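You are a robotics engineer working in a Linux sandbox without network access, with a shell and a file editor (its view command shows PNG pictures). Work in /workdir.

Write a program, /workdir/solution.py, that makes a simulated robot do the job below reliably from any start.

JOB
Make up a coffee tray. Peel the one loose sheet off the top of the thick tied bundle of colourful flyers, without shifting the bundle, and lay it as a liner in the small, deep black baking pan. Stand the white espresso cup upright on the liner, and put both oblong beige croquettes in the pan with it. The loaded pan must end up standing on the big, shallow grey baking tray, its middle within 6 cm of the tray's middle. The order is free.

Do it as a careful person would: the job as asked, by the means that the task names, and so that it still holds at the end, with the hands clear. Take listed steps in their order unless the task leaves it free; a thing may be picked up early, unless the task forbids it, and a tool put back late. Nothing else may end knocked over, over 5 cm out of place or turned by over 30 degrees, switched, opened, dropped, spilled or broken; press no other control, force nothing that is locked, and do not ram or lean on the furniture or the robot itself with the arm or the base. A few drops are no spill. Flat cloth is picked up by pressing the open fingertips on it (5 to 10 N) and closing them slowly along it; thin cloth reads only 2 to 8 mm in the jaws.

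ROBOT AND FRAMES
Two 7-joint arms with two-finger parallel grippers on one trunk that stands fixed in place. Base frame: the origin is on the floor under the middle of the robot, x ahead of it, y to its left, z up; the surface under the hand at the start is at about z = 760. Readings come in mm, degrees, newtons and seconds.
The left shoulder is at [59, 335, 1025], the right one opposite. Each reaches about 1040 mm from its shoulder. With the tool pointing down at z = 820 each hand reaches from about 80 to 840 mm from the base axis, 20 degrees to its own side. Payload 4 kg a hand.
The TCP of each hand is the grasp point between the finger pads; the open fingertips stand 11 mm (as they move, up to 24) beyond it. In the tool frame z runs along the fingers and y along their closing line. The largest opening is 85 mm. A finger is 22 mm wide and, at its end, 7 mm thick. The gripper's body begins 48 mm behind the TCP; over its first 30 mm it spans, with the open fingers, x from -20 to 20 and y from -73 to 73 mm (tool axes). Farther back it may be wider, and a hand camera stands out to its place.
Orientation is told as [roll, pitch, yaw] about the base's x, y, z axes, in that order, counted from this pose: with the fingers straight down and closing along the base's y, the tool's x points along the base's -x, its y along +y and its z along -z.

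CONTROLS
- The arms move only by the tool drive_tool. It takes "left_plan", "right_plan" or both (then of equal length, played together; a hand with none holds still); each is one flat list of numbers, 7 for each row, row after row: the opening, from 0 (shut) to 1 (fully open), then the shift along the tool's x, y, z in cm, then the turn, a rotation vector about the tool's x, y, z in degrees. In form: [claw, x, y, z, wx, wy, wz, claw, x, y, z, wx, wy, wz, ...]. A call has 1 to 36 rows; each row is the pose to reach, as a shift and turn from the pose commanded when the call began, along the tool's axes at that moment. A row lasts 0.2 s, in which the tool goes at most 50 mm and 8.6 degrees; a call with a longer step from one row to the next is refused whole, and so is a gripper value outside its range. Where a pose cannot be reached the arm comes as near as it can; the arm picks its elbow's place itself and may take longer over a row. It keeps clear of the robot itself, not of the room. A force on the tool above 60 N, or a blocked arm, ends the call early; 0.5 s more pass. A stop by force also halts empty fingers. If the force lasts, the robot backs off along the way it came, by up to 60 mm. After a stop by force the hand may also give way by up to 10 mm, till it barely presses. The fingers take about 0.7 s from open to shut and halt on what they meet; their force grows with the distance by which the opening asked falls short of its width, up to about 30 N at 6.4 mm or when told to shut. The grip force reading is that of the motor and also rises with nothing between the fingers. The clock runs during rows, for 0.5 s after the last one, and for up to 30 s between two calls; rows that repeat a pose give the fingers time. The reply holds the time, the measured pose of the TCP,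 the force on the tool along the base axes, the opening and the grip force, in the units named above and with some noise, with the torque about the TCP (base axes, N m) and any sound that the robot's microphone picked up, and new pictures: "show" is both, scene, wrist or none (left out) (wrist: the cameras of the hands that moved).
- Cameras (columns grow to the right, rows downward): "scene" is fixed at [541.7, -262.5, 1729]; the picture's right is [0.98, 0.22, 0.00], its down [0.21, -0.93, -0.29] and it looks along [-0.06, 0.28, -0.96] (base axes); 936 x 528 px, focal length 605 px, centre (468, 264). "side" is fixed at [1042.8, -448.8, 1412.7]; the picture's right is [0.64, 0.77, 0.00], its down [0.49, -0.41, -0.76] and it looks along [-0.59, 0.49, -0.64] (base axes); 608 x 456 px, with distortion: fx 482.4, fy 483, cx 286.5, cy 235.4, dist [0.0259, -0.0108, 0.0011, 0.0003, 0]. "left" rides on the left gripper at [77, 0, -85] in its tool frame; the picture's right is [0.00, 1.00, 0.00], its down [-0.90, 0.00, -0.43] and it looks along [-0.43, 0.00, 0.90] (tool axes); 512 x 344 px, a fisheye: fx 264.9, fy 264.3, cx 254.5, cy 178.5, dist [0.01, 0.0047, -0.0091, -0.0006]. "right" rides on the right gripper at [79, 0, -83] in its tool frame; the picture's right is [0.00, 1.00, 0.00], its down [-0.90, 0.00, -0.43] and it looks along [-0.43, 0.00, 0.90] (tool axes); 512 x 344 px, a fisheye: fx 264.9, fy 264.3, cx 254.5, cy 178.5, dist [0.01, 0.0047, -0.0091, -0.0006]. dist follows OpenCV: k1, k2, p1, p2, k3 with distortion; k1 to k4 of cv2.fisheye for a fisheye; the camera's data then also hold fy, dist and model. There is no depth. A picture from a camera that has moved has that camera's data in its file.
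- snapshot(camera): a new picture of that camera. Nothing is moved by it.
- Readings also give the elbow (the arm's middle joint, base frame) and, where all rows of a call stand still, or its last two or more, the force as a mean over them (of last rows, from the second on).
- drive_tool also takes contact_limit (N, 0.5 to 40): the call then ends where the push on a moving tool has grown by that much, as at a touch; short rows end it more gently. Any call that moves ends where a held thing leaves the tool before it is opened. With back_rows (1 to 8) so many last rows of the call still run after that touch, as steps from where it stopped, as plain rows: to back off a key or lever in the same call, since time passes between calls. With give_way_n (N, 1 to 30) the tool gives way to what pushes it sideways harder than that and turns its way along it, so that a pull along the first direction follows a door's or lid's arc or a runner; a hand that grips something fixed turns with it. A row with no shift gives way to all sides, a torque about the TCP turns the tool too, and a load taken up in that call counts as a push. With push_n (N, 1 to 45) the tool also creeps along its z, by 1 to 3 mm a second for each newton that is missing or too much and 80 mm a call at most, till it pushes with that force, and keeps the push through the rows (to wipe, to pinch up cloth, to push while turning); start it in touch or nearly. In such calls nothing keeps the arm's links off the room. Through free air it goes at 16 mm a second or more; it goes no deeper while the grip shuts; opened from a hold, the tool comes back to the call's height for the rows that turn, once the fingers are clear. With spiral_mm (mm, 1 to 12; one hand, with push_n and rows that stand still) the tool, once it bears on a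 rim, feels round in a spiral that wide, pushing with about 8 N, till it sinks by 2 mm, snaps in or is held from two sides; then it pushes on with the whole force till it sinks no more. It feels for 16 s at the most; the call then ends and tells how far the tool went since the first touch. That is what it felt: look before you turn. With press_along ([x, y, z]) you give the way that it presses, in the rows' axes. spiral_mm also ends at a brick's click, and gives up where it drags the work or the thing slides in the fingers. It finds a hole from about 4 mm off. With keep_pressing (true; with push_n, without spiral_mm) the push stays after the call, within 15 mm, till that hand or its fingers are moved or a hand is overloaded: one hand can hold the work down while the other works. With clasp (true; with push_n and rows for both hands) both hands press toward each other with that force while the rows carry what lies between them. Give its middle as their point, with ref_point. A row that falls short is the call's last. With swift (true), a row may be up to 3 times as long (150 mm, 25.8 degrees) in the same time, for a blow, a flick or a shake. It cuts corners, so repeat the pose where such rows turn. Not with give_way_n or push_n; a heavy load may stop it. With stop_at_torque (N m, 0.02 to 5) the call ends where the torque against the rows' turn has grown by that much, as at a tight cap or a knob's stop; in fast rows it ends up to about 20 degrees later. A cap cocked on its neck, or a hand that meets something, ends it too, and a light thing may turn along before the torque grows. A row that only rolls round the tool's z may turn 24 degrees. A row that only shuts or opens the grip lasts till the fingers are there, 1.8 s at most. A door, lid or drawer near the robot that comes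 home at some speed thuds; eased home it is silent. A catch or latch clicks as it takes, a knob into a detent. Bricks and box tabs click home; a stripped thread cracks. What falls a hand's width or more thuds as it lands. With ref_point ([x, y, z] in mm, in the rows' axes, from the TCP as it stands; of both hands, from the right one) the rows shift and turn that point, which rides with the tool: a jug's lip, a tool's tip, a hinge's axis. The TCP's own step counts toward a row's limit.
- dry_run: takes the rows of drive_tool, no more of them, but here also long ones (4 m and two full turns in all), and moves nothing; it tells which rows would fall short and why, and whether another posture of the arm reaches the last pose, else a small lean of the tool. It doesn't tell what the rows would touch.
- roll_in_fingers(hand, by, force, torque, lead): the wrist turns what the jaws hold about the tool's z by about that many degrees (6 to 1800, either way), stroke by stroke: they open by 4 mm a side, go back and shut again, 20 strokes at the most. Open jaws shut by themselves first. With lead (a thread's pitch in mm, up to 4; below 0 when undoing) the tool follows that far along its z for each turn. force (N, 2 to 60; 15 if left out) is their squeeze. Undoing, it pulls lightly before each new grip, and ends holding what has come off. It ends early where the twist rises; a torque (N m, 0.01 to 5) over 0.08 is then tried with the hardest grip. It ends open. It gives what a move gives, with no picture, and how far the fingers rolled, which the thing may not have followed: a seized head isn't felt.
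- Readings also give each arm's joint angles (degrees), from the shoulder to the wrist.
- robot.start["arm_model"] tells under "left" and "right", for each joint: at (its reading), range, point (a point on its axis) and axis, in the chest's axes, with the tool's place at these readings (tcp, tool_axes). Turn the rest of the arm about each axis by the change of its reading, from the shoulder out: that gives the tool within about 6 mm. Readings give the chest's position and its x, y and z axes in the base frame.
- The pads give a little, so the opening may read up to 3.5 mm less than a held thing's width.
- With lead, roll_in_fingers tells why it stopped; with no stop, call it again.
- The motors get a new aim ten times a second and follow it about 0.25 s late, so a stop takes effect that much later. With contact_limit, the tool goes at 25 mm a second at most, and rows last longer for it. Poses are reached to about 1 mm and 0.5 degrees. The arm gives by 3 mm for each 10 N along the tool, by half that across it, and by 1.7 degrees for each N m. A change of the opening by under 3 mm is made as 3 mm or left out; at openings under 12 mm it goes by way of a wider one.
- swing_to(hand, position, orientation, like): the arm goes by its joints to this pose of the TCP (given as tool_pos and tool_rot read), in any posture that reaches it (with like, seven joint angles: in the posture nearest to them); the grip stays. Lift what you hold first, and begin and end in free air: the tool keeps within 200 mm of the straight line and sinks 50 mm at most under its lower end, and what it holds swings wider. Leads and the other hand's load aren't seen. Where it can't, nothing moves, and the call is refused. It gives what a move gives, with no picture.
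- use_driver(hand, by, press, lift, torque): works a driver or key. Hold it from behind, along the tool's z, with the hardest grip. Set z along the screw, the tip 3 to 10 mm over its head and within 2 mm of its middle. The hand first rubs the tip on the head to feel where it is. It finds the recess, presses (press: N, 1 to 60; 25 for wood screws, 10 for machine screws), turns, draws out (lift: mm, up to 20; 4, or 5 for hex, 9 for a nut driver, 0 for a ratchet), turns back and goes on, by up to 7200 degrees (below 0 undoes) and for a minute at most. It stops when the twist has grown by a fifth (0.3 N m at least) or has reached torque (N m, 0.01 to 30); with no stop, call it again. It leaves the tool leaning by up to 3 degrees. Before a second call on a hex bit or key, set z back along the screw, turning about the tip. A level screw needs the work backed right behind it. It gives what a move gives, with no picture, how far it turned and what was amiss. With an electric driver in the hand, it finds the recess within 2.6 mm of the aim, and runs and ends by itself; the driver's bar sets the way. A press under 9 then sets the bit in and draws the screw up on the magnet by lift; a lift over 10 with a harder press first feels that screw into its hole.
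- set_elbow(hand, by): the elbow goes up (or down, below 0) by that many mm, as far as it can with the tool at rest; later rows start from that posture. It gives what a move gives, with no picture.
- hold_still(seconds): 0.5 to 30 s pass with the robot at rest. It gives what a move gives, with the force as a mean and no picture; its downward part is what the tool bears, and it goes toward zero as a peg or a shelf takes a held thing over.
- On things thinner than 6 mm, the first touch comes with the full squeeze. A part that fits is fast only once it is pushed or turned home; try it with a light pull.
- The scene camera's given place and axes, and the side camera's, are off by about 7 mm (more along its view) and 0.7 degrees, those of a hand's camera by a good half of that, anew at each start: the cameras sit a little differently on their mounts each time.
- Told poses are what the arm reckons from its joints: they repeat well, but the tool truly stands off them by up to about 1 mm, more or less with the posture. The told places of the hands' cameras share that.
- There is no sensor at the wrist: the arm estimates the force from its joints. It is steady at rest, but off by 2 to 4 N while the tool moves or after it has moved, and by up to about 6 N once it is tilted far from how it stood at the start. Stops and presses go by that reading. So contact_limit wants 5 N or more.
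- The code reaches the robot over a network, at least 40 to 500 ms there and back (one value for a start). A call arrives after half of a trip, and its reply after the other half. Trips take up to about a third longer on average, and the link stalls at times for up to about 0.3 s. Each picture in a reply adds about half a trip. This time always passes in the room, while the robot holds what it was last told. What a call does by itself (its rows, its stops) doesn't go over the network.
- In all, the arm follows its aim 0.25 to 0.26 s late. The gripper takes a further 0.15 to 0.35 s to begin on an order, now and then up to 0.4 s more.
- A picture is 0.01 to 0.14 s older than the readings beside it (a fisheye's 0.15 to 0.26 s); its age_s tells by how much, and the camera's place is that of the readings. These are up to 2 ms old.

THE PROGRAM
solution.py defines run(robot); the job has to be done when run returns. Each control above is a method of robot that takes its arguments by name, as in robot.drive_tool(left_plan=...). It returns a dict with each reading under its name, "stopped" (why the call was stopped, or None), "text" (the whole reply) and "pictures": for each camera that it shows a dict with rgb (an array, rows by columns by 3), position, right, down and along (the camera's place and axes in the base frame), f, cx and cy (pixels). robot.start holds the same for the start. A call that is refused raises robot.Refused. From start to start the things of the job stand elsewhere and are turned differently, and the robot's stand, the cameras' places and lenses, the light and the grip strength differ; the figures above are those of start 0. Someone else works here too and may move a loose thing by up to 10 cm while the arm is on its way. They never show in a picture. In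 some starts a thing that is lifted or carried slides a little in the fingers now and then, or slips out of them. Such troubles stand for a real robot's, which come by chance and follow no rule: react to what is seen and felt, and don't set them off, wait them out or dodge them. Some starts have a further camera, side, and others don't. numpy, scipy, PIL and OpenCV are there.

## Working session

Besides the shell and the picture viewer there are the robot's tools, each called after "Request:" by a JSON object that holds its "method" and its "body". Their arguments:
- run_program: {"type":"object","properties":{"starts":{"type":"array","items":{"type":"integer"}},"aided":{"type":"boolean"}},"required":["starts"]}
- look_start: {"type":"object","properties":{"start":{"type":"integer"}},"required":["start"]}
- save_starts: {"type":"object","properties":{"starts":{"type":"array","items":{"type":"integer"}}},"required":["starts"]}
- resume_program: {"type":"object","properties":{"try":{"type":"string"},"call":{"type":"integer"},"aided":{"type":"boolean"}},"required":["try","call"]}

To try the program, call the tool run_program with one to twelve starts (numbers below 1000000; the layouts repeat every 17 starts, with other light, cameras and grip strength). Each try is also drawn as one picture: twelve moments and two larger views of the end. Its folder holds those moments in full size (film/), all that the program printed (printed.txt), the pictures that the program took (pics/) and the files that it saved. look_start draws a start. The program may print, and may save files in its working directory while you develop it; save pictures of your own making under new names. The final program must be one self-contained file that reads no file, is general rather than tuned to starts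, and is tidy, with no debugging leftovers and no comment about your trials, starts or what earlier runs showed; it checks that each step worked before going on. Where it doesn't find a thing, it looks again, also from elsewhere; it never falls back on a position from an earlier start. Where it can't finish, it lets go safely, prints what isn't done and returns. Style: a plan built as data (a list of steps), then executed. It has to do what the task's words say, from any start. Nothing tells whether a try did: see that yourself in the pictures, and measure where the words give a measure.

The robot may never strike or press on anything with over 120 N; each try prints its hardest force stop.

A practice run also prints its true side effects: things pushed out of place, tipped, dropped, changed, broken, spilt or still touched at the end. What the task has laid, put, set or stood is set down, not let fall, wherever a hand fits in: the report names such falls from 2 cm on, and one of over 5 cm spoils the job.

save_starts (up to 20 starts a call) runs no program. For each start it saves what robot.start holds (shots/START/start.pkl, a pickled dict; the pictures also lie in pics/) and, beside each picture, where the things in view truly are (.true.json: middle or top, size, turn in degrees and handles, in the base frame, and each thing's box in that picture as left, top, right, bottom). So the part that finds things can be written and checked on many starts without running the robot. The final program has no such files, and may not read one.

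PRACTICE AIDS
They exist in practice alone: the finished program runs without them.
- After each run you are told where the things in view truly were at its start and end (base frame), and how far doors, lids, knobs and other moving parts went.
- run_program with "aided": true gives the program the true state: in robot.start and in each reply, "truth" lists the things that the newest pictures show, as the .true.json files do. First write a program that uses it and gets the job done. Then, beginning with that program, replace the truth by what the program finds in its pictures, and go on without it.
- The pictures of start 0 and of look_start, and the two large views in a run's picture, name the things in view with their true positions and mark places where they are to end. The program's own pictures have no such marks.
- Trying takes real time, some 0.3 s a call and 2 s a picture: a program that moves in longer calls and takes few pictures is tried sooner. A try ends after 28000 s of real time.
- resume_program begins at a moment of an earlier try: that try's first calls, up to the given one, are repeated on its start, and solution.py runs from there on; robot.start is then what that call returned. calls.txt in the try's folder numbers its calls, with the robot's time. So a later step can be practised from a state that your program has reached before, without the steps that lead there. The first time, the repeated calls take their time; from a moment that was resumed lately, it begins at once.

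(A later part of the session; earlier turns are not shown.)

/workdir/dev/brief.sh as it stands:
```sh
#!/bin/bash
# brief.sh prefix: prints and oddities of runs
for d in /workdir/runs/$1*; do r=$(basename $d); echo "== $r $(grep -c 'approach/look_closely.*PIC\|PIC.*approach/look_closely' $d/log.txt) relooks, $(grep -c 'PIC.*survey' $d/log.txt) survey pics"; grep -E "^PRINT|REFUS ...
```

Request:
{"method": "run_program", "body": {"starts": [129,130,131,132,133,134,135,136,137,138,139,140]}}

```text
start 129: the program ran to its end; ended at 303 s after 153 calls; force stops 0; side effects: none; picture: runs/034_start129/film.png
truly, at the start (base frame, mm): coupon flyer middle [450.0, -270.0, 816.0], its own corners [[406.0, -375.0, 816.0], [515.0, -364.0, 816.0], [494.0, -165.0, 816.0], [385.0, -176.0, 816.0]], 100% lying open; baking pan middle [471.0, 296.0, 780.0], turned 93.0 degrees; espresso cup middle [474.0, -85.0, 785.0], turned -9.0 degrees; croquette middle [663.0, -341.0, 771.0], turned -110.0 degrees; croquette middle [706.0, -201.0, 773.0], turned -112.0 degrees; baking tray middle [737.0, 0.0, 770.0], turned 0.0 degrees; tied bundle of flyers middle [470.0, -270.0, 788.0], turned 0.0 degrees; table rag middle [433.0, 473.0, 764.0], its own corners [[370.0, 536.0, 761.0], [369.0, 529.0, 762.0], [373.0, 530.0, 764.0], [381.0, 534.0, 765.0]], 29% lying open; flour canister middle [800.0, 350.0, 815.0], turned 90.0 degrees; tortilla press lever middle [696.0, 490.0, 806.0], turned to -0.0 degrees (shut 0.0, open 105.0); tortilla press middle [678.0, 490.0, 795.0], turned 90.0 degrees
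truly, at the end (base frame, mm): coupon flyer middle [715.0, -3.0, 771.0], its own corners [[620.0, 51.0, 790.0], [620.0, -59.0, 788.0], [814.0, -57.0, 768.0], [814.0, 53.0, 768.0]], 100% lying open; baking pan middle [717.0, -1.0, 784.0], turned 90.0 degrees; espresso cup middle [766.0, 13.0, 793.0], turned 62.0 degrees; croquette middle [676.0, 38.0, 779.0], turned -178.0 degrees; croquette middle [677.0, -34.0, 781.0], turned -119.0 degrees; baking tray middle [737.0, 0.0, 770.0], turned 0.0 degrees; table rag middle [433.0, 473.0, 764.0], its own corners [[370.0, 536.0, 761.0], [369.0, 529.0, 762.0], [373.0, 530.0, 764.0], [381.0, 534.0, 765.0]], 29% lying open; tied bundle of flyers middle [470.0, -270.0, 788.0], turned 0.0 degrees; tortilla press lever middle [696.0, 490.0, 806.0], turned to -0.0 degrees (shut 0.0, open 105.0); tortilla press middle [678.0, 490.0, 795.0], turned 90.0 degrees; kitchen scale middle [680.0, -490.0, 769.0], turned 90.0 degrees
truly, parts that move: tortilla press lever turns from 0 (shut) to 105 (open) degrees: -0 at the start, -0 to -0 on the way, -0 at the end; kitchen scale tare button slides from 0 (shut) to 2 (open) mm: -0 at the start, -0 to -0 on the way, -0 at the end; citrus press lever turns from 0 (shut) to 105 (open) degrees: -0 at the start, -0 to -0 on the way, -0 at the end

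start 130: the program ran to its end; ended at 307 s after 142 calls; force stops 0; side effects: none; picture: runs/034_start130/film.png
truly, at the start (base frame, mm): coupon flyer middle [450.0, -220.0, 816.0], its own corners [[406.0, -325.0, 816.0], [515.0, -314.0, 816.0], [494.0, -115.0, 816.0], [385.0, -126.0, 816.0]], 100% lying open; baking pan middle [527.0, 325.0, 780.0], turned 79.0 degrees; espresso cup middle [501.0, -34.0, 785.0], turned 91.0 degrees; croquette middle [754.0, -295.0, 771.0], turned 82.0 degrees; croquette middle [681.0, -166.0, 773.0], turned -43.0 degrees; baking tray middle [737.0, 49.0, 770.0], turned 0.0 degrees; tied bundle of flyers middle [470.0, -220.0, 788.0], turned 0.0 degrees; table rag middle [433.0, 523.0, 764.0], its own corners [[370.0, 586.0, 761.0], [369.0, 579.0, 762.0], [373.0, 579.0, 764.0], [381.0, 584.0, 765.0]], 29% lying open; tortilla press lever middle [696.0, 540.0, 806.0], turned to -0.0 degrees (shut 0.0, open 105.0); tortilla press middle [678.0, 540.0, 795.0], turned 90.0 degrees; flour canister middle [800.0, 400.0, 815.0], turned 90.0 degrees
truly, at the end (base frame, mm): coupon flyer middle [714.0, 50.0, 771.0], its own corners [[620.0, 105.0, 791.0], [620.0, -5.0, 790.0], [814.0, -5.0, 768.0], [814.0, 105.0, 768.0]], 100% lying open; baking pan middle [717.0, 49.0, 784.0], turned 90.0 degrees; espresso cup middle [758.0, 66.0, 793.0], turned 85.0 degrees; croquette middle [675.0, 80.0, 779.0], turned 165.0 degrees; croquette middle [678.0, 18.0, 781.0], turned -29.0 degrees; baking tray middle [737.0, 49.0, 770.0], turned 0.0 degrees; table rag middle [433.0, 523.0, 764.0], its own corners [[370.0, 586.0, 761.0], [369.0, 579.0, 762.0], [373.0, 579.0, 764.0], [381.0, 584.0, 765.0]], 29% lying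 open; tied bundle of flyers middle [470.0, -220.0, 788.0], turned 0.0 degrees; tortilla press lever middle [696.0, 540.0, 806.0], turned to -0.0 degrees (shut 0.0, open 105.0); tortilla press middle [678.0, 540.0, 795.0], turned 90.0 degrees; kitchen scale middle [680.0, -440.0, 769.0], turned 90.0 degrees
truly, parts that move: tortilla press lever turns from 0 (shut) to 105 (open) degrees: -0 at the start, -0 to -0 on the way, -0 at the end; kitchen scale tare button slides from 0 (shut) to 2 (open) mm: -0 at the start, -0 to -0 on the way, -0 at the end; citrus press lever turns from 0 (shut) to 105 (open) degrees: -0 at the start, -0 to -0 on the way, -0 at the end

start 131: the program ran to its end; ended at 311 s after 153 calls; force stops 0; side effects: none; picture: runs/034_start131/film.png
truly, at the start (base frame, mm): coupon flyer middle [400.0, -270.0, 816.0], its own corners [[356.0, -375.0, 816.0], [465.0, -364.0, 816.0], [444.0, -165.0, 816.0], [335.0, -176.0, 816.0]], 100% lying open; baking pan middle [387.0, 155.0, 780.0], turned 90.0 degrees; espresso cup middle [415.0, -24.0, 785.0], turned 106.0 degrees; croquette middle [667.0, -208.0, 771.0], turned -73.0 degrees; croquette middle [689.0, -351.0, 773.0], turned 119.0 degrees; baking tray middle [687.0, -1.0, 770.0], turned 0.0 degrees; tied bundle of flyers middle [420.0, -270.0, 788.0], turned 0.0 degrees
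truly, at the end (base frame, mm): coupon flyer middle [664.0, 0.0, 771.0], its own corners [[568.0, 57.0, 784.0], [568.0, -53.0, 789.0], [762.0, -58.0, 768.0], [762.0, 52.0, 768.0]], 100% lying open; baking pan middle [665.0, -2.0, 784.0], turned 90.0 degrees; espresso cup middle [697.0, 12.0, 793.0], turned 118.0 degrees; croquette middle [623.0, -31.0, 779.0], turned -110.0 degrees; croquette middle [626.0, 37.0, 781.0], turned 48.0 degrees; baking tray middle [687.0, -1.0, 770.0], turned 0.0 degrees; table rag middle [383.0, 473.0, 764.0], its own corners [[320.0, 536.0, 761.0], [319.0, 529.0, 762.0], [323.0, 530.0, 764.0], [331.0, 534.0, 765.0]], 29% lying open; tied bundle of flyers middle [420.0, -270.0, 788.0], turned 0.0 degrees; tortilla press lever middle [646.0, 490.0, 806.0], turned to -0.0 degrees (shut 0.0, open 105.0); tortilla press middle [628.0, 490.0, 795.0], turned 90.0 degrees; kitchen scale middle [630.0, -490.0, 769.0], turned 90.0 degrees; kitchen scale tare button middle [716.0, -435.0, 779.0], slid to -0.0 (shut 0.0, open 2.0); corn mill crank middle [649.0, 770.0, 850.0], turned to -0.0 degrees (shut 0.0, open 360.0); flour canister middle [750.0, 350.0, 815.0], turned 90.0 degrees
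truly, parts that move: tortilla press lever turns from 0 (shut) to 105 (open) degrees: -0 at the start, -0 to -0 on the way, -0 at the end; corn mill crank turns from 0 (shut) to 360 (open) degrees: -0 at the start, -0 to -0 on the way, -0 at the end; kitchen scale tare button slides from 0 (shut) to 2 (open) mm: -0 at the start, -0 to -0 on the way, -0 at the end; citrus press lever turns from 0 (shut) to 105 (open) degrees: -0 at the start, -0 to -0 on the way, -0 at the end

start 132: the program ran to its end; ended at 383 s after 166 calls; force stops 0; side effects: none; picture: runs/034_start132/film.png
truly, at the start (base frame, mm): coupon flyer middle [400.0, -220.0, 816.0], its own corners [[356.0, -325.0, 816.0], [465.0, -314.0, 816.0], [444.0, -115.0, 816.0], [335.0, -126.0, 816.0]], 100% lying open; baking pan middle [410.0, 240.0, 780.0], turned 0.0 degrees; espresso cup middle [426.0, 4.0, 785.0], turned 103.0 degrees; croquette middle [627.0, -140.0, 771.0], turned -101.0 degrees; croquette middle [721.0, -241.0, 773.0], turned -94.0 degrees; baking tray middle [687.0, 49.0, 770.0], turned 0.0 degrees; tied bundle of flyers middle [420.0, -220.0, 788.0], turned 0.0 degrees; tortilla press lever middle [646.0, 540.0, 806.0], turned to -0.0 degrees (shut 0.0, open 105.0); flour canister middle [750.0, 400.0, 815.0], turned 90.0 degrees; tortilla press middle [628.0, 540.0, 795.0], turned 90.0 degrees; table rag middle [383.0, 523.0, 764.0], its own corners [[320.0, 586.0, 761.0], [319.0, 579.0, 762.0], [323.0, 580.0, 764.0], [331.0, 584.0, 765.0]], 29% lying open; masa ball middle [902.0, 406.0, 788.0], turned -90.0 degrees
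truly, at the end (base frame, mm): coupon flyer middle [664.0, 44.0, 771.0], its own corners [[763.0, -8.0, 768.0], [762.0, 102.0, 768.0], [569.0, 96.0, 791.0], [569.0, -13.0, 786.0]], 100% lying open; baking pan middle [666.0, 48.0, 784.0], turned 90.0 degrees; espresso cup middle [689.0, 63.0, 793.0], turned 112.0 degrees; croquette middle [623.0, 14.0, 779.0], turned -121.0 degrees; croquette middle [624.0, 88.0, 781.0], turned 180.0 degrees; baking tray middle [687.0, 49.0, 770.0], turned 0.0 degrees; table rag middle [383.0, 523.0, 764.0], its own corners [[320.0, 586.0, 761.0], [319.0, 579.0, 762.0], [323.0, 580.0, 764.0], [331.0, 584.0, 765.0]], 29% lying open; tortilla press lever middle [646.0, 540.0, 806.0], turned to -0.0 degrees (shut 0.0, open 105.0); tortilla press middle [628.0, 540.0, 795.0], turned 90.0 degrees; tied bundle of flyers middle [420.0, -220.0, 788.0], turned 0.0 degrees; kitchen scale middle [630.0, -440.0, 769.0], turned 90.0 degrees; kitchen scale tare button middle [716.0, -385.0, 779.0], slid to -0.0 (shut 0.0, open 2.0); flour canister middle [750.0, 400.0, 815.0], turned 90.0 degrees
truly, parts that move: tortilla press lever turns from 0 (shut) to 105 (open) degrees: -0 at the start, -0 to -0 on the way, -0 at the end; kitchen scale tare button slides from 0 (shut) to 2 (open) mm: -0 at the start, -0 to -0 on the way, -0 at the end; citrus press lever turns from 0 (shut) to 105 (open) degrees: -0 at the start, -0 to -0 on the way, -0 at the end
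lay the loose sheet in the pan: right arm: it found no way there; nothing moved

start 133: the program ran to its end; ended at 376 s after 180 calls; force stops 0; side effects: none; picture: runs/034_start133/film.png
truly, at the start (base frame, mm): coupon flyer middle [400.0, -270.0, 816.0], its own corners [[356.0, -375.0, 816.0], [465.0, -364.0, 816.0], [444.0, -165.0, 816.0], [335.0, -176.0, 816.0]], 100% lying open; baking pan middle [452.0, 268.0, 780.0], turned 62.0 degrees; espresso cup middle [372.0, -61.0, 785.0], turned -117.0 degrees; croquette middle [642.0, -345.0, 771.0], turned -23.0 degrees; croquette middle [627.0, -223.0, 773.0], turned -74.0 degrees; baking tray middle [687.0, -1.0, 770.0], turned 0.0 degrees; tied bundle of flyers middle [420.0, -270.0, 788.0], turned 0.0 degrees; table rag middle [383.0, 473.0, 764.0], its own corners [[320.0, 536.0, 761.0], [319.0, 529.0, 762.0], [323.0, 530.0, 764.0], [331.0, 534.0, 765.0]], 29% lying open; flour canister middle [750.0, 350.0, 815.0], turned 90.0 degrees; tortilla press lever middle [646.0, 490.0, 806.0], turned to -0.0 degrees (shut 0.0, open 105.0); tortilla press middle [628.0, 490.0, 795.0], turned 90.0 degrees; kitchen scale middle [630.0, -490.0, 769.0], turned 90.0 degrees; kitchen scale tare button middle [716.0, -435.0, 779.0], slid to -0.0 (shut 0.0, open 2.0); oil dish middle [780.0, -400.0, 778.0], turned -90.0 degrees; pastry brush middle [865.0, -290.0, 766.0], turned -90.0 degrees
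truly, at the end (base frame, mm): coupon flyer middle [666.0, -1.0, 771.0], its own corners [[571.0, 53.0, 791.0], [572.0, -57.0, 791.0], [766.0, -55.0, 768.0], [765.0, 55.0, 768.0]], 100% lying open; baking pan middle [668.0, 0.0, 784.0], turned 90.0 degrees; espresso cup middle [701.0, -16.0, 793.0], turned -120.0 degrees; croquette middle [628.0, -42.0, 779.0], turned -48.0 degrees; croquette middle [623.0, 28.0, 780.0], turned -74.0 degrees; baking tray middle [687.0, -1.0, 770.0], turned 0.0 degrees; table rag middle [383.0, 473.0, 764.0], its own corners [[320.0, 536.0, 761.0], [319.0, 529.0, 762.0], [323.0, 530.0, 764.0], [331.0, 534.0, 765.0]], 29% lying open; tied bundle of flyers middle [420.0, -270.0, 788.0], turned 0.0 degrees; tortilla press lever middle [646.0, 490.0, 806.0], turned to -0.0 degrees (shut 0.0, open 105.0); tortilla press middle [628.0, 490.0, 795.0], turned 90.0 degrees; kitchen scale middle [630.0, -490.0, 769.0], turned 90.0 degrees; kitchen scale tare button middle [716.0, -435.0, 779.0], slid to -0.0 (shut 0.0, open 2.0); corn mill crank middle [649.0, 770.0, 850.0], turned to -0.0 degrees (shut 0.0, open 360.0); flour canister middle [750.0, 350.0, 815.0], turned 90.0 degrees
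truly, parts that move: tortilla press lever turns from 0 (shut) to 105 (open) degrees: -0 at the start, -0 to -0 on the way, -0 at the end; kitchen scale tare button slides from 0 (shut) to 2 (open) mm: -0 at the start, -0 to -0 on the way, -0 at the end; corn mill crank turns from 0 (shut) to 360 (open) degrees: -0 at the start, -0 to -0 on the way, -0 at the end; citrus press lever turns from 0 (shut) to 105 (open) degrees: -0 at the start, -0 to -0 on the way, -0 at the end
stand the cup on the liner: the cup met something on its way down

start 134: the program ran to its end; ended at 277 s after 141 calls; force stops 0; side effects: none; picture: runs/034_start134/film.png
truly, at the start (base frame, mm): coupon flyer middle [400.0, -170.0, 816.0], its own corners [[356.0, -275.0, 816.0], [465.0, -264.0, 816.0], [444.0, -65.0, 816.0], [335.0, -76.0, 816.0]], 100% lying open; baking pan middle [531.0, 364.0, 780.0], turned 17.0 degrees; espresso cup middle [385.0, 80.0, 785.0], turned -114.0 degrees; croquette middle [755.0, -196.0, 771.0], turned 170.0 degrees; croquette middle [644.0, -85.0, 773.0], turned 179.0 degrees; baking tray middle [687.0, 99.0, 770.0], turned 0.0 degrees; tied bundle of flyers middle [420.0, -170.0, 788.0], turned 0.0 degrees; flour canister middle [750.0, 450.0, 815.0], turned 90.0 degrees; table rag middle [383.0, 573.0, 764.0], its own corners [[320.0, 636.0, 761.0], [319.0, 629.0, 762.0], [323.0, 630.0, 764.0], [331.0, 634.0, 765.0]], 29% lying open; tortilla press lever middle [646.0, 590.0, 806.0], turned to -0.0 degrees (shut 0.0, open 105.0); tortilla press middle [628.0, 590.0, 795.0], turned 90.0 degrees
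truly, at the end (base frame, mm): coupon flyer middle [664.0, 98.0, 771.0], its own corners [[570.0, 153.0, 790.0], [570.0, 43.0, 789.0], [763.0, 43.0, 768.0], [763.0, 153.0, 768.0]], 100% lying open; baking pan middle [667.0, 98.0, 784.0], turned 90.0 degrees; espresso cup middle [697.0, 82.0, 793.0], turned -120.0 degrees; croquette middle [625.0, 67.0, 779.0], turned 163.0 degrees; croquette middle [625.0, 127.0, 781.0], turned -164.0 degrees; baking tray middle [687.0, 99.0, 770.0], turned 0.0 degrees; table rag middle [383.0, 573.0, 764.0], its own corners [[320.0, 636.0, 761.0], [319.0, 629.0, 762.0], [323.0, 630.0, 764.0], [331.0, 634.0, 765.0]], 29% lying open; tortilla press lever middle [646.0, 590.0, 806.0], turned to -0.0 degrees (shut 0.0, open 105.0); kitchen scale middle [630.0, -390.0, 769.0], turned 90.0 degrees; tortilla press middle [628.0, 590.0, 795.0], turned 90.0 degrees; tied bundle of flyers middle [420.0, -170.0, 788.0], turned 0.0 degrees; flour canister middle [750.0, 450.0, 815.0], turned 90.0 degrees; kitchen scale tare button middle [716.0, -335.0, 779.0], slid to -0.0 (shut 0.0, open 2.0)
truly, parts that move: tortilla press lever turns from 0 (shut) to 105 (open) degrees: -0 at the start, -0 to -0 on the way, -0 at the end; kitchen scale tare button slides from 0 (shut) to 2 (open) mm: -0 at the start, -0 to -0 on the way, -0 at the end; citrus press lever turns from 0 (shut) to 105 (open) degrees: -0 at the start, -0 to -0 on the way, -0 at the end

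start 135: the program ran to its end; ended at 304 s after 142 calls; force stops 0; side effects: none; picture: runs/034_start135/film.png
truly, at the start (base frame, mm): coupon flyer middle [450.0, -270.0, 816.0], its own corners [[406.0, -375.0, 816.0], [515.0, -364.0, 816.0], [494.0, -165.0, 816.0], [385.0, -176.0, 816.0]], 100% lying open; baking pan middle [460.0, 190.0, 780.0], turned 0.0 degrees; espresso cup middle [457.0, 7.0, 785.0], turned -173.0 degrees; croquette middle [507.0, -436.0, 771.0], turned -19.0 degrees; croquette middle [756.0, -235.0, 773.0], turned -71.0 degrees; baking tray middle [707.0, 40.0, 770.0], turned -94.0 degrees; tied bundle of flyers middle [470.0, -270.0, 788.0], turned 0.0 degrees; table rag middle [433.0, 473.0, 764.0], its own corners [[370.0, 536.0, 761.0], [369.0, 529.0, 762.0], [373.0, 529.0, 764.0], [381.0, 534.0, 765.0]], 29% lying open; tortilla press lever middle [696.0, 490.0, 806.0], turned to -0.0 degrees (shut 0.0, open 105.0); tortilla press middle [678.0, 490.0, 795.0], turned 90.0 degrees; flour canister middle [800.0, 350.0, 815.0], turned 90.0 degrees; kitchen scale middle [680.0, -490.0, 769.0], turned 90.0 degrees; kitchen scale tare button middle [766.0, -435.0, 779.0], slid to -0.0 (shut 0.0, open 2.0); oil dish middle [830.0, -400.0, 778.0], turned -90.0 degrees
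truly, at the end (base frame, mm): coupon flyer middle [692.0, 41.0, 771.0], its own corners [[601.0, 102.0, 790.0], [594.0, -7.0, 791.0], [787.0, -21.0, 768.0], [795.0, 89.0, 768.0]], 100% lying open; baking pan middle [694.0, 40.0, 784.0], turned 86.0 degrees; espresso cup middle [714.0, 36.0, 793.0], turned 175.0 degrees; croquette middle [656.0, 83.0, 779.0], turned -35.0 degrees; croquette middle [650.0, 1.0, 781.0], turned -93.0 degrees; baking tray middle [707.0, 40.0, 770.0], turned -94.0 degrees; table rag middle [433.0, 473.0, 764.0], its own corners [[370.0, 536.0, 761.0], [369.0, 529.0, 762.0], [373.0, 529.0, 764.0], [381.0, 534.0, 765.0]], 29% lying open; tied bundle of flyers middle [470.0, -270.0, 788.0], turned 0.0 degrees; tortilla press lever middle [696.0, 490.0, 806.0], turned to -0.0 degrees (shut 0.0, open 105.0); tortilla press middle [678.0, 490.0, 795.0], turned 90.0 degrees; kitchen scale middle [680.0, -490.0, 769.0], turned 90.0 degrees
truly, parts that move: tortilla press lever turns from 0 (shut) to 105 (open) degrees: -0 at the start, -0 to -0 on the way, -0 at the end; kitchen scale tare button slides from 0 (shut) to 2 (open) mm: -0 at the start, -0 to -0 on the way, -0 at the end; citrus press lever turns from 0 (shut) to 105 (open) degrees: -0 at the start, -0 to -0 on the way, -0 at the end

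start 136: the program ran to its end; ended at 314 s after 143 calls; force stops 0; side effects: none; picture: runs/034_start136/film.png
truly, at the start (base frame, mm): coupon flyer middle [450.0, -270.0, 816.0], its own corners [[406.0, -375.0, 816.0], [515.0, -364.0, 816.0], [494.0, -165.0, 816.0], [385.0, -176.0, 816.0]], 100% lying open; baking pan middle [428.0, 153.0, 780.0], turned -92.0 degrees; espresso cup middle [484.0, -81.0, 785.0], turned -168.0 degrees; croquette middle [722.0, -239.0, 771.0], turned 177.0 degrees; croquette middle [752.0, -171.0, 773.0], turned -9.0 degrees; baking tray middle [719.0, 87.0, 770.0], turned -97.0 degrees; tied bundle of flyers middle [470.0, -270.0, 788.0], turned 0.0 degrees; table rag middle [433.0, 473.0, 764.0], its own corners [[370.0, 536.0, 761.0], [369.0, 529.0, 762.0], [373.0, 529.0, 764.0], [381.0, 534.0, 765.0]], 29% lying open; flour canister middle [800.0, 350.0, 815.0], turned 90.0 degrees; tortilla press lever middle [696.0, 490.0, 806.0], turned to -0.0 degrees (shut 0.0, open 105.0); tortilla press middle [678.0, 490.0, 795.0], turned 90.0 degrees; kitchen scale middle [680.0, -490.0, 769.0], turned 90.0 degrees; kitchen scale tare button middle [766.0, -435.0, 779.0], slid to -0.0 (shut 0.0, open 2.0)
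truly, at the end (base frame, mm): coupon flyer middle [708.0, 86.0, 772.0], its own corners [[620.0, 152.0, 790.0], [608.0, 43.0, 793.0], [800.0, 20.0, 768.0], [813.0, 129.0, 768.0]], 100% lying open; baking pan middle [710.0, 87.0, 784.0], turned -97.0 degrees; espresso cup middle [732.0, 84.0, 793.0], turned 173.0 degrees; croquette middle [674.0, 130.0, 779.0], turned 173.0 degrees; croquette middle [664.0, 50.0, 781.0], turned 13.0 degrees; baking tray middle [719.0, 87.0, 770.0], turned -97.0 degrees; table rag middle [433.0, 473.0, 764.0], its own corners [[370.0, 536.0, 761.0], [369.0, 529.0, 762.0], [373.0, 529.0, 764.0], [381.0, 534.0, 765.0]], 29% lying open; tied bundle of flyers middle [470.0, -270.0, 788.0], turned 0.0 degrees; tortilla press lever middle [696.0, 490.0, 806.0], turned to -0.0 degrees (shut 0.0, open 105.0); tortilla press middle [678.0, 490.0, 795.0], turned 90.0 degrees; kitchen scale middle [680.0, -490.0, 769.0], turned 90.0 degrees
truly, parts that move: tortilla press lever turns from 0 (shut) to 105 (open) degrees: -0 at the start, -0 to -0 on the way, -0 at the end; kitchen scale tare button slides from 0 (shut) to 2 (open) mm: -0 at the start, -0 to -0 on the way, -0 at the end; citrus press lever turns from 0 (shut) to 105 (open) degrees: -0 at the start, -0 to -0 on the way, -0 at the end

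start 137: the program ran to its end; ended at 316 s after 141 calls; force stops 0; side effects: none; picture: runs/034_start137/film.png
truly, at the start (base frame, mm): coupon flyer middle [450.0, -220.0, 816.0], its own corners [[406.0, -325.0, 816.0], [515.0, -314.0, 816.0], [494.0, -115.0, 816.0], [385.0, -126.0, 816.0]], 100% lying open; baking pan middle [444.0, 181.0, 780.0], turned -175.0 degrees; espresso cup middle [460.0, -29.0, 785.0], turned 171.0 degrees; croquette middle [662.0, -226.0, 771.0], turned 119.0 degrees; croquette middle [743.0, -150.0, 773.0], turned 5.0 degrees; baking tray middle [737.0, 49.0, 770.0], turned 0.0 degrees; tied bundle of flyers middle [470.0, -220.0, 788.0], turned 0.0 degrees; table rag middle [433.0, 523.0, 764.0], its own corners [[370.0, 586.0, 761.0], [369.0, 579.0, 762.0], [373.0, 579.0, 764.0], [381.0, 584.0, 765.0]], 29% lying open; kitchen scale middle [680.0, -440.0, 769.0], turned 90.0 degrees; kitchen scale tare button middle [766.0, -385.0, 779.0], slid to -0.0 (shut 0.0, open 2.0); flour canister middle [800.0, 400.0, 815.0], turned 90.0 degrees; tortilla press lever middle [696.0, 540.0, 806.0], turned to -0.0 degrees (shut 0.0, open 105.0); tortilla press middle [678.0, 540.0, 795.0], turned 90.0 degrees; oil dish middle [830.0, -350.0, 778.0], turned -90.0 degrees
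truly, at the end (base frame, mm): coupon flyer middle [715.0, 49.0, 771.0], its own corners [[621.0, 105.0, 790.0], [621.0, -5.0, 792.0], [814.0, -7.0, 768.0], [815.0, 103.0, 768.0]], 100% lying open; baking pan middle [718.0, 48.0, 784.0], turned 90.0 degrees; espresso cup middle [742.0, 51.0, 793.0], turned 164.0 degrees; croquette middle [677.0, 17.0, 779.0], turned 103.0 degrees; croquette middle [670.0, 87.0, 781.0], turned 16.0 degrees; baking tray middle [737.0, 49.0, 770.0], turned 0.0 degrees; table rag middle [433.0, 523.0, 764.0], its own corners [[370.0, 586.0, 761.0], [369.0, 579.0, 762.0], [373.0, 579.0, 764.0], [381.0, 584.0, 765.0]], 29% lying open; tied bundle of flyers middle [470.0, -220.0, 788.0], turned 0.0 degrees; tortilla press lever middle [696.0, 540.0, 806.0], turned to -0.0 degrees (shut 0.0, open 105.0); tortilla press middle [678.0, 540.0, 795.0], turned 90.0 degrees; kitchen scale middle [680.0, -440.0, 769.0], turned 90.0 degrees
truly, parts that move: kitchen scale tare button slides from 0 (shut) to 2 (open) mm: -0 at the start, -0 to -0 on the way, -0 at the end; tortilla press lever turns from 0 (shut) to 105 (open) degrees: -0 at the start, -0 to -0 on the way, -0 at the end; citrus press lever turns from 0 (shut) to 105 (open) degrees: -0 at the start, -0 to -0 on the way, -0 at the end

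start 138: the program ran to its end; ended at 330 s after 141 calls; force stops 0; side effects: none; picture: runs/034_start138/film.png
truly, at the start (base frame, mm): coupon flyer middle [500.0, -220.0, 816.0], its own corners [[456.0, -325.0, 816.0], [565.0, -314.0, 816.0], [544.0, -115.0, 816.0], [435.0, -126.0, 816.0]], 100% lying open; baking pan middle [486.0, 315.0, 780.0], turned -162.0 degrees; espresso cup middle [540.0, 96.0, 785.0], turned 68.0 degrees; croquette middle [716.0, -293.0, 771.0], turned -144.0 degrees; croquette middle [810.0, -117.0, 773.0], turned 18.0 degrees; baking tray middle [787.0, 49.0, 770.0], turned 0.0 degrees; tied bundle of flyers middle [520.0, -220.0, 788.0], turned 0.0 degrees; table rag middle [483.0, 523.0, 764.0], its own corners [[420.0, 586.0, 761.0], [419.0, 579.0, 762.0], [423.0, 579.0, 764.0], [431.0, 584.0, 765.0]], 29% lying open; tortilla press lever middle [746.0, 540.0, 806.0], turned to -0.0 degrees (shut 0.0, open 105.0); tortilla press middle [728.0, 540.0, 795.0], turned 90.0 degrees
truly, at the end (base frame, mm): coupon flyer middle [765.0, 50.0, 771.0], its own corners [[671.0, 105.0, 791.0], [671.0, -5.0, 791.0], [864.0, -5.0, 768.0], [864.0, 105.0, 768.0]], 100% lying open; baking pan middle [767.0, 49.0, 784.0], turned 90.0 degrees; espresso cup middle [792.0, 60.0, 793.0], turned 150.0 degrees; croquette middle [729.0, 17.0, 779.0], turned -30.0 degrees; croquette middle [717.0, 89.0, 781.0], turned 29.0 degrees; baking tray middle [787.0, 49.0, 770.0], turned 0.0 degrees; table rag middle [483.0, 523.0, 764.0], its own corners [[420.0, 586.0, 761.0], [419.0, 579.0, 762.0], [423.0, 579.0, 764.0], [431.0, 584.0, 765.0]], 29% lying open; tied bundle of flyers middle [520.0, -220.0, 788.0], turned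 0.0 degrees; tortilla press middle [728.0, 540.0, 795.0], turned 90.0 degrees; tortilla press lever middle [746.0, 540.0, 806.0], turned to -0.0 degrees (shut 0.0, open 105.0); kitchen scale middle [730.0, -440.0, 769.0], turned 90.0 degrees
truly, parts that move: tortilla press lever turns from 0 (shut) to 105 (open) degrees: -0 at the start, -0 to -0 on the way, -0 at the end; kitchen scale tare button slides from 0 (shut) to 2 (open) mm: -0 at the start, -0 to -0 on the way, -0 at the end; citrus press lever turns from 0 (shut) to 105 (open) degrees: -0 at the start, -0 to -0 on the way, -0 at the end

start 139: the program ran to its end; ended at 291 s after 141 calls; force stops 0; side effects: none; picture: runs/034_start139/film.png
truly, at the start (base frame, mm): coupon flyer middle [450.0, -270.0, 816.0], its own corners [[406.0, -375.0, 816.0], [515.0, -364.0, 816.0], [494.0, -165.0, 816.0], [385.0, -176.0, 816.0]], 100% lying open; baking pan middle [474.0, 270.0, 780.0], turned 101.0 degrees; espresso cup middle [461.0, 77.0, 785.0], turned -112.0 degrees; croquette middle [660.0, -350.0, 771.0], turned -2.0 degrees; croquette middle [713.0, -213.0, 773.0], turned 134.0 degrees; baking tray middle [737.0, 0.0, 770.0], turned 0.0 degrees; tied bundle of flyers middle [470.0, -270.0, 788.0], turned 0.0 degrees; table rag middle [433.0, 473.0, 764.0], its own corners [[370.0, 536.0, 761.0], [369.0, 529.0, 762.0], [373.0, 530.0, 764.0], [381.0, 534.0, 765.0]], 29% lying open; flour canister middle [800.0, 350.0, 815.0], turned 90.0 degrees; tortilla press lever middle [696.0, 490.0, 806.0], turned to -0.0 degrees (shut 0.0, open 105.0); tortilla press middle [678.0, 490.0, 795.0], turned 90.0 degrees; kitchen scale middle [680.0, -490.0, 769.0], turned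 90.0 degrees; kitchen scale tare button middle [766.0, -435.0, 779.0], slid to -0.0 (shut 0.0, open 2.0); oil dish middle [830.0, -400.0, 778.0], turned -90.0 degrees
truly, at the end (base frame, mm): coupon flyer middle [710.0, 1.0, 771.0], its own corners [[807.0, -58.0, 768.0], [811.0, 52.0, 768.0], [618.0, 59.0, 789.0], [617.0, -51.0, 791.0]], 100% lying open; baking pan middle [714.0, -2.0, 784.0], turned -90.0 degrees; espresso cup middle [734.0, -2.0, 793.0], turned 179.0 degrees; croquette middle [666.0, -43.0, 779.0], turned 15.0 degrees; croquette middle [665.0, 36.0, 781.0], turned 166.0 degrees; baking tray middle [737.0, 0.0, 770.0], turned 0.0 degrees; table rag middle [433.0, 473.0, 764.0], its own corners [[370.0, 536.0, 761.0], [369.0, 529.0, 762.0], [373.0, 530.0, 764.0], [381.0, 534.0, 765.0]], 29% lying open; tied bundle of flyers middle [470.0, -270.0, 788.0], turned 0.0 degrees; tortilla press lever middle [696.0, 490.0, 806.0], turned to -0.0 degrees (shut 0.0, open 105.0); tortilla press middle [678.0, 490.0, 795.0], turned 90.0 degrees; kitchen scale middle [680.0, -490.0, 769.0], turned 90.0 degrees
truly, parts that move: tortilla press lever turns from 0 (shut) to 105 (open) degrees: -0 at the start, -0 to -0 on the way, -0 at the end; kitchen scale tare button slides from 0 (shut) to 2 (open) mm: -0 at the start, -0 to -0 on the way, -0 at the end; citrus press lever turns from 0 (shut) to 105 (open) degrees: -0 at the start, -0 to -0 on the way, -0 at the end

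start 140: the program ran to its end; ended at 288 s after 138 calls; force stops 0; side effects: none; picture: runs/034_start140/film.png
truly, at the start (base frame, mm): coupon flyer middle [500.0, -270.0, 816.0], its own corners [[456.0, -375.0, 816.0], [565.0, -364.0, 816.0], [544.0, -165.0, 816.0], [435.0, -176.0, 816.0]], 100% lying open; baking pan middle [494.0, 258.0, 780.0], turned 9.0 degrees; espresso cup middle [499.0, -45.0, 785.0], turned 63.0 degrees; croquette middle [571.0, -437.0, 771.0], turned -157.0 degrees; croquette middle [743.0, -188.0, 773.0], turned 152.0 degrees; baking tray middle [787.0, -1.0, 770.0], turned 0.0 degrees; tied bundle of flyers middle [520.0, -270.0, 788.0], turned 0.0 degrees; table rag middle [483.0, 473.0, 764.0], its own corners [[420.0, 536.0, 761.0], [419.0, 529.0, 762.0], [423.0, 529.0, 764.0], [431.0, 534.0, 765.0]], 29% lying open; flour canister middle [850.0, 350.0, 815.0], turned 90.0 degrees; tortilla press lever middle [746.0, 490.0, 806.0], turned to -0.0 degrees (shut 0.0, open 105.0); tortilla press middle [728.0, 490.0, 795.0], turned 90.0 degrees; kitchen scale middle [730.0, -490.0, 769.0], turned 90.0 degrees
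truly, at the end (base frame, mm): coupon flyer middle [765.0, 0.0, 771.0], its own corners [[671.0, 56.0, 789.0], [671.0, -54.0, 791.0], [864.0, -56.0, 768.0], [865.0, 54.0, 768.0]], 100% lying open; baking pan middle [768.0, -1.0, 784.0], turned -90.0 degrees; espresso cup middle [817.0, 15.0, 793.0], turned 61.0 degrees; croquette middle [725.0, -31.0, 779.0], turned 163.0 degrees; croquette middle [726.0, 27.0, 781.0], turned -166.0 degrees; baking tray middle [787.0, -1.0, 770.0], turned 0.0 degrees; table rag middle [483.0, 473.0, 764.0], its own corners [[420.0, 536.0, 761.0], [419.0, 529.0, 762.0], [423.0, 529.0, 764.0], [431.0, 534.0, 765.0]], 29% lying open; tied bundle of flyers middle [520.0, -270.0, 788.0], turned 0.0 degrees; tortilla press middle [728.0, 490.0, 795.0], turned 90.0 degrees; tortilla press lever middle [746.0, 490.0, 806.0], turned to -0.0 degrees (shut 0.0, open 105.0); kitchen scale middle [730.0, -490.0, 769.0], turned 90.0 degrees
truly, parts that move: tortilla press lever turns from 0 (shut) to 105 (open) degrees: -0 at the start, -0 to -0 on the way, -0 at the end; kitchen scale tare button slides from 0 (shut) to 2 (open) mm: -0 at the start, -0 to -0 on the way, -0 at the end; citrus press lever turns from 0 (shut) to 105 (open) degrees: -0 at the start, -0 to -0 on the way, -0 at the end
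```

```bash
cd /workdir; grep -n -B8 -A6 "^PRINT" runs/034_start132/log.txt | cut -c1-290; echo; grep -n -B14 -A4 "^PRINT" runs/034_start133/log.txt | cut -c1-290; grep -h " sag " runs/034*/log.txt | awk '{print $2}' | tr '\n' ' '; dev/brief.sh 034
```

```text
64-51 127.3 L execute/lay_liner/slide_sheet_over_edge/drag/go/play [391, -130, 879] [0, 0, -174] F [0.1, 1.6, 0.0] w 0.0 27.2 j [57, 43, 6, 74, -4, 63, -57]  
65-52 129.2 L execute/lay_liner/slide_sheet_over_edge/travel/go/play [391, -141, 990] [0, 0, -174] F [0.4, 1.4, -0.2] w 84.8 0.0 j [57, 39, 6, 60, -4, 81, -58]  
66-53 130.2 L execute/lay_liner/slide_sheet_over_edge/look/grip/play [391, -141, 990] [0, 0, -174] F [0.2, 1.6, 0.1] w 84.8 0.2 j [57, 39, 6, 60, -4, 81, -58]  
67-54 PIC left execute/lay_liner/slide_sheet_over_edge/look
68-    follow sheet [396,-181 y96 s0.54] -> [396,-180 y96 s0.55]
69-    follow bundle [425,-220 y-1 s0.57] -> [426,-219 y-1 s0.62]
70-55 133.0 R execute/lay_liner/peel/travel/play [393, -342, 1017] [14, 12, 148] F [-0.7, -1.6, -1.6] w 68.8 0.1 j [5, 7, -11, 108, 21, 69, -57]  ['right hand out of reach, approached as far as the arm can: row 5 (row 5: the arm would meet the other arm; short by 19.0 mm and 4.0 degrees)']
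71-REFUSED swing_to it found no way there; nothing moved
72:PRINT lay the loose sheet in the pan: right arm: it found no way there; nothing moved
73-56 135.0 R execute/let_go/grip/play [393, -342, 1017] [14, 12, 148] F [-0.3, -2.2, -1.3] w 82.8 0.2 j [5, 7, -11, 108, 21, 69, -57]  
74-57 137.1 R execute/survey/make_way_for/travel/play [400, -470, 1050] [0, 0, 130] F [-2.2, -1.3, -1.0] w 82.8 0.0 j [-18, 9, 5, 96, -1, 75, -27]  
75-58 140.3 L execute/survey/look_from/travel/play [535, 200, 1071] [0, 25, -180] F [-0.6, 0.0, 0.3] w 84.8 0.0 j [32, 9, 14, 98, 8, 50, -23]  
76-59 141.4 L execute/survey/look_from/look/grip/play [535, 200, 1071] [0, 25, -180] F [-0.6, -0.1, 0.2] w 84.8 0.2 j [32, 9, 14, 98, 8, 50, -23]  
77-60 PIC left execute/survey/look_from/look
78-61 145.6 L execute/survey/look_from/travel/play [600, 138, 1046] [0, 0, 90] F [-0.7, 1.6, 0.2] w 84.8 0.0 j [17, 38, -4, 52, 2, 90, 69]  

103-82 PIC right execute/stand_cup/move/approach/look
104-    follow cup [382,-45 y243 s0.94] -> [382,-45 y243 s0.92]
105-83 183.2 R execute/stand_cup/move/pick/feel_to/play [381, -47, 796] [0, 8, -147] F [-1.7, -1.0, -2.5] w 73.3 0.0 j [39, 34, -4, 117, 10, 22, -19]  
106-84 185.3 R execute/stand_cup/move/pick/grip/play [381, -46, 797] [0, 8, -147] F [-0.3, -1.1, -1.4] w 52.3 39.6 j [39, 34, -4, 117, 10, 22, -19]  
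107-85 187.9 R execute/stand_cup/move/carry/go/play [490, -32, 850] [0, 8, -148] F [-0.6, -1.3, -0.1] w 52.3 40.1 j [30, 36, -7, 96, 7, 41, -9]  
108-86 188.7 R execute/stand_cup/move/carry/look/grip/play [490, -32, 850] [0, 8, -148] F [-0.2, -1.2, 0.4] w 52.3 39.9 j [30, 36, -7, 96, 7, 41, -9]  
109-87 PIC right execute/stand_cup/move/carry/look
110-    sag 30 0 [490.3, -31.0] 814.0
111-88 192.1 R execute/stand_cup/move/carry/go/play [704, -4, 839] [0, 8, -150] F [-1.6, -0.9, 2.2] w 52.3 39.8 j [25, 63, -6, 41, 6, 69, 1]  
112-89 193.7 R execute/stand_cup/move/set_down/touch_down/feel_to/play [705, -4, 838] [0, 8, -150] F [-1.7, -0.6, 0.1] w 52.3 39.0 j [25, 63, -6, 41, 6, 68, 1] stopped in row 5 (right hand): the force on the tool changed by as much as was asked; the commanded  
113-90 197.9 R execute/stand_cup/move/go/play [381, -47, 902] [0, 8, -147] F [1.3, -0.4, 0.4] w 52.3 39.6 j [35, 21, -9, 110, 7, 41, -15]  
114-91 202.9 R execute/stand_cup/move/set_down/touch_down/feel_to/play [381, -46, 829] [0, 8, -147] F [0.4, -2.0, -1.0] w 52.3 39.3 j [38, 29, -6, 116, 10, 28, -18] stopped in row 22 (right hand): the force on the tool changed by as much as was asked; the commanded 
115-92 204.2 R execute/stand_cup/move/set_down/touch_down/go/play [381, -46, 833] [0, 8, -147] F [0.0, -0.8, -0.8] w 52.3 39.4 j [37, 29, -7, 115, 10, 28, -18]  
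116-93 205.9 R execute/stand_cup/move/set_down/touch_down/feel_to/play [382, -45, 827] [0, 8, -147] F [1.3, -1.3, 0.6] w 52.3 39.8 j [38, 30, -6, 116, 10, 27, -18] stopped in row 5 (right hand): the force on the tool changed by as much as was asked; the commanded  
117:PRINT stand the cup on the liner: the cup met something on its way down
118-94 207.2 R execute/let_go/touch_down/feel_to/play [381, -46, 827] [0, 8, -147] F [1.2, -0.4, 0.9] w 52.3 40.0 j [38, 30, -6, 116, 10, 27, -18] stopped in row 3 (right hand): the force on the tool changed by as much as was asked; the commanded  
119-95 208.7 R execute/let_go/grip/play [381, -46, 827] [0, 8, -147] F [0.8, -0.9, 0.5] w 66.3 0.0 j [38, 30, -6, 116, 10, 27, -18]  
120-96 210.3 R execute/let_go/rise/play [381, -46, 935] [0, 8, -147] F [0.3, -2.2, 1.0] w 66.3 0.0 j [35, 18, -10, 108, 6, 46, -14]  
121-97 213.9 R execute/survey/make_way_for/travel/play [399, -470, 1050] [0, 0, 130] F [-0.5, -2.0, 0.1] w 66.3 0.0 j [-4, 9, 22, 97, -3, 75, -24]  
0 0 0 0 30 0 0 0 0 0 0 0 0 == 034_start129 2 relooks, 6 survey pics
== 034_start130 0 relooks, 6 survey pics
== 034_start131 2 relooks, 6 survey pics
== 034_start132 0 relooks, 12 survey pics
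REFUSED swing_to it found no way there; nothing moved
PRINT lay the loose sheet in the pan: right arm: it found no way there; nothing moved
== 034_start133 0 relooks, 12 survey pics
PRINT stand the cup on the liner: the cup met something on its way down
== 034_start134 0 relooks, 6 survey pics
== 034_start135 0 relooks, 6 survey pics
== 034_start136 0 relooks, 6 survey pics
== 034_start137 0 relooks, 6 survey pics
== 034_start138 0 relooks, 6 survey pics
== 034_start139 0 relooks, 6 survey pics
== 034_start140 0 relooks, 6 survey pics
```

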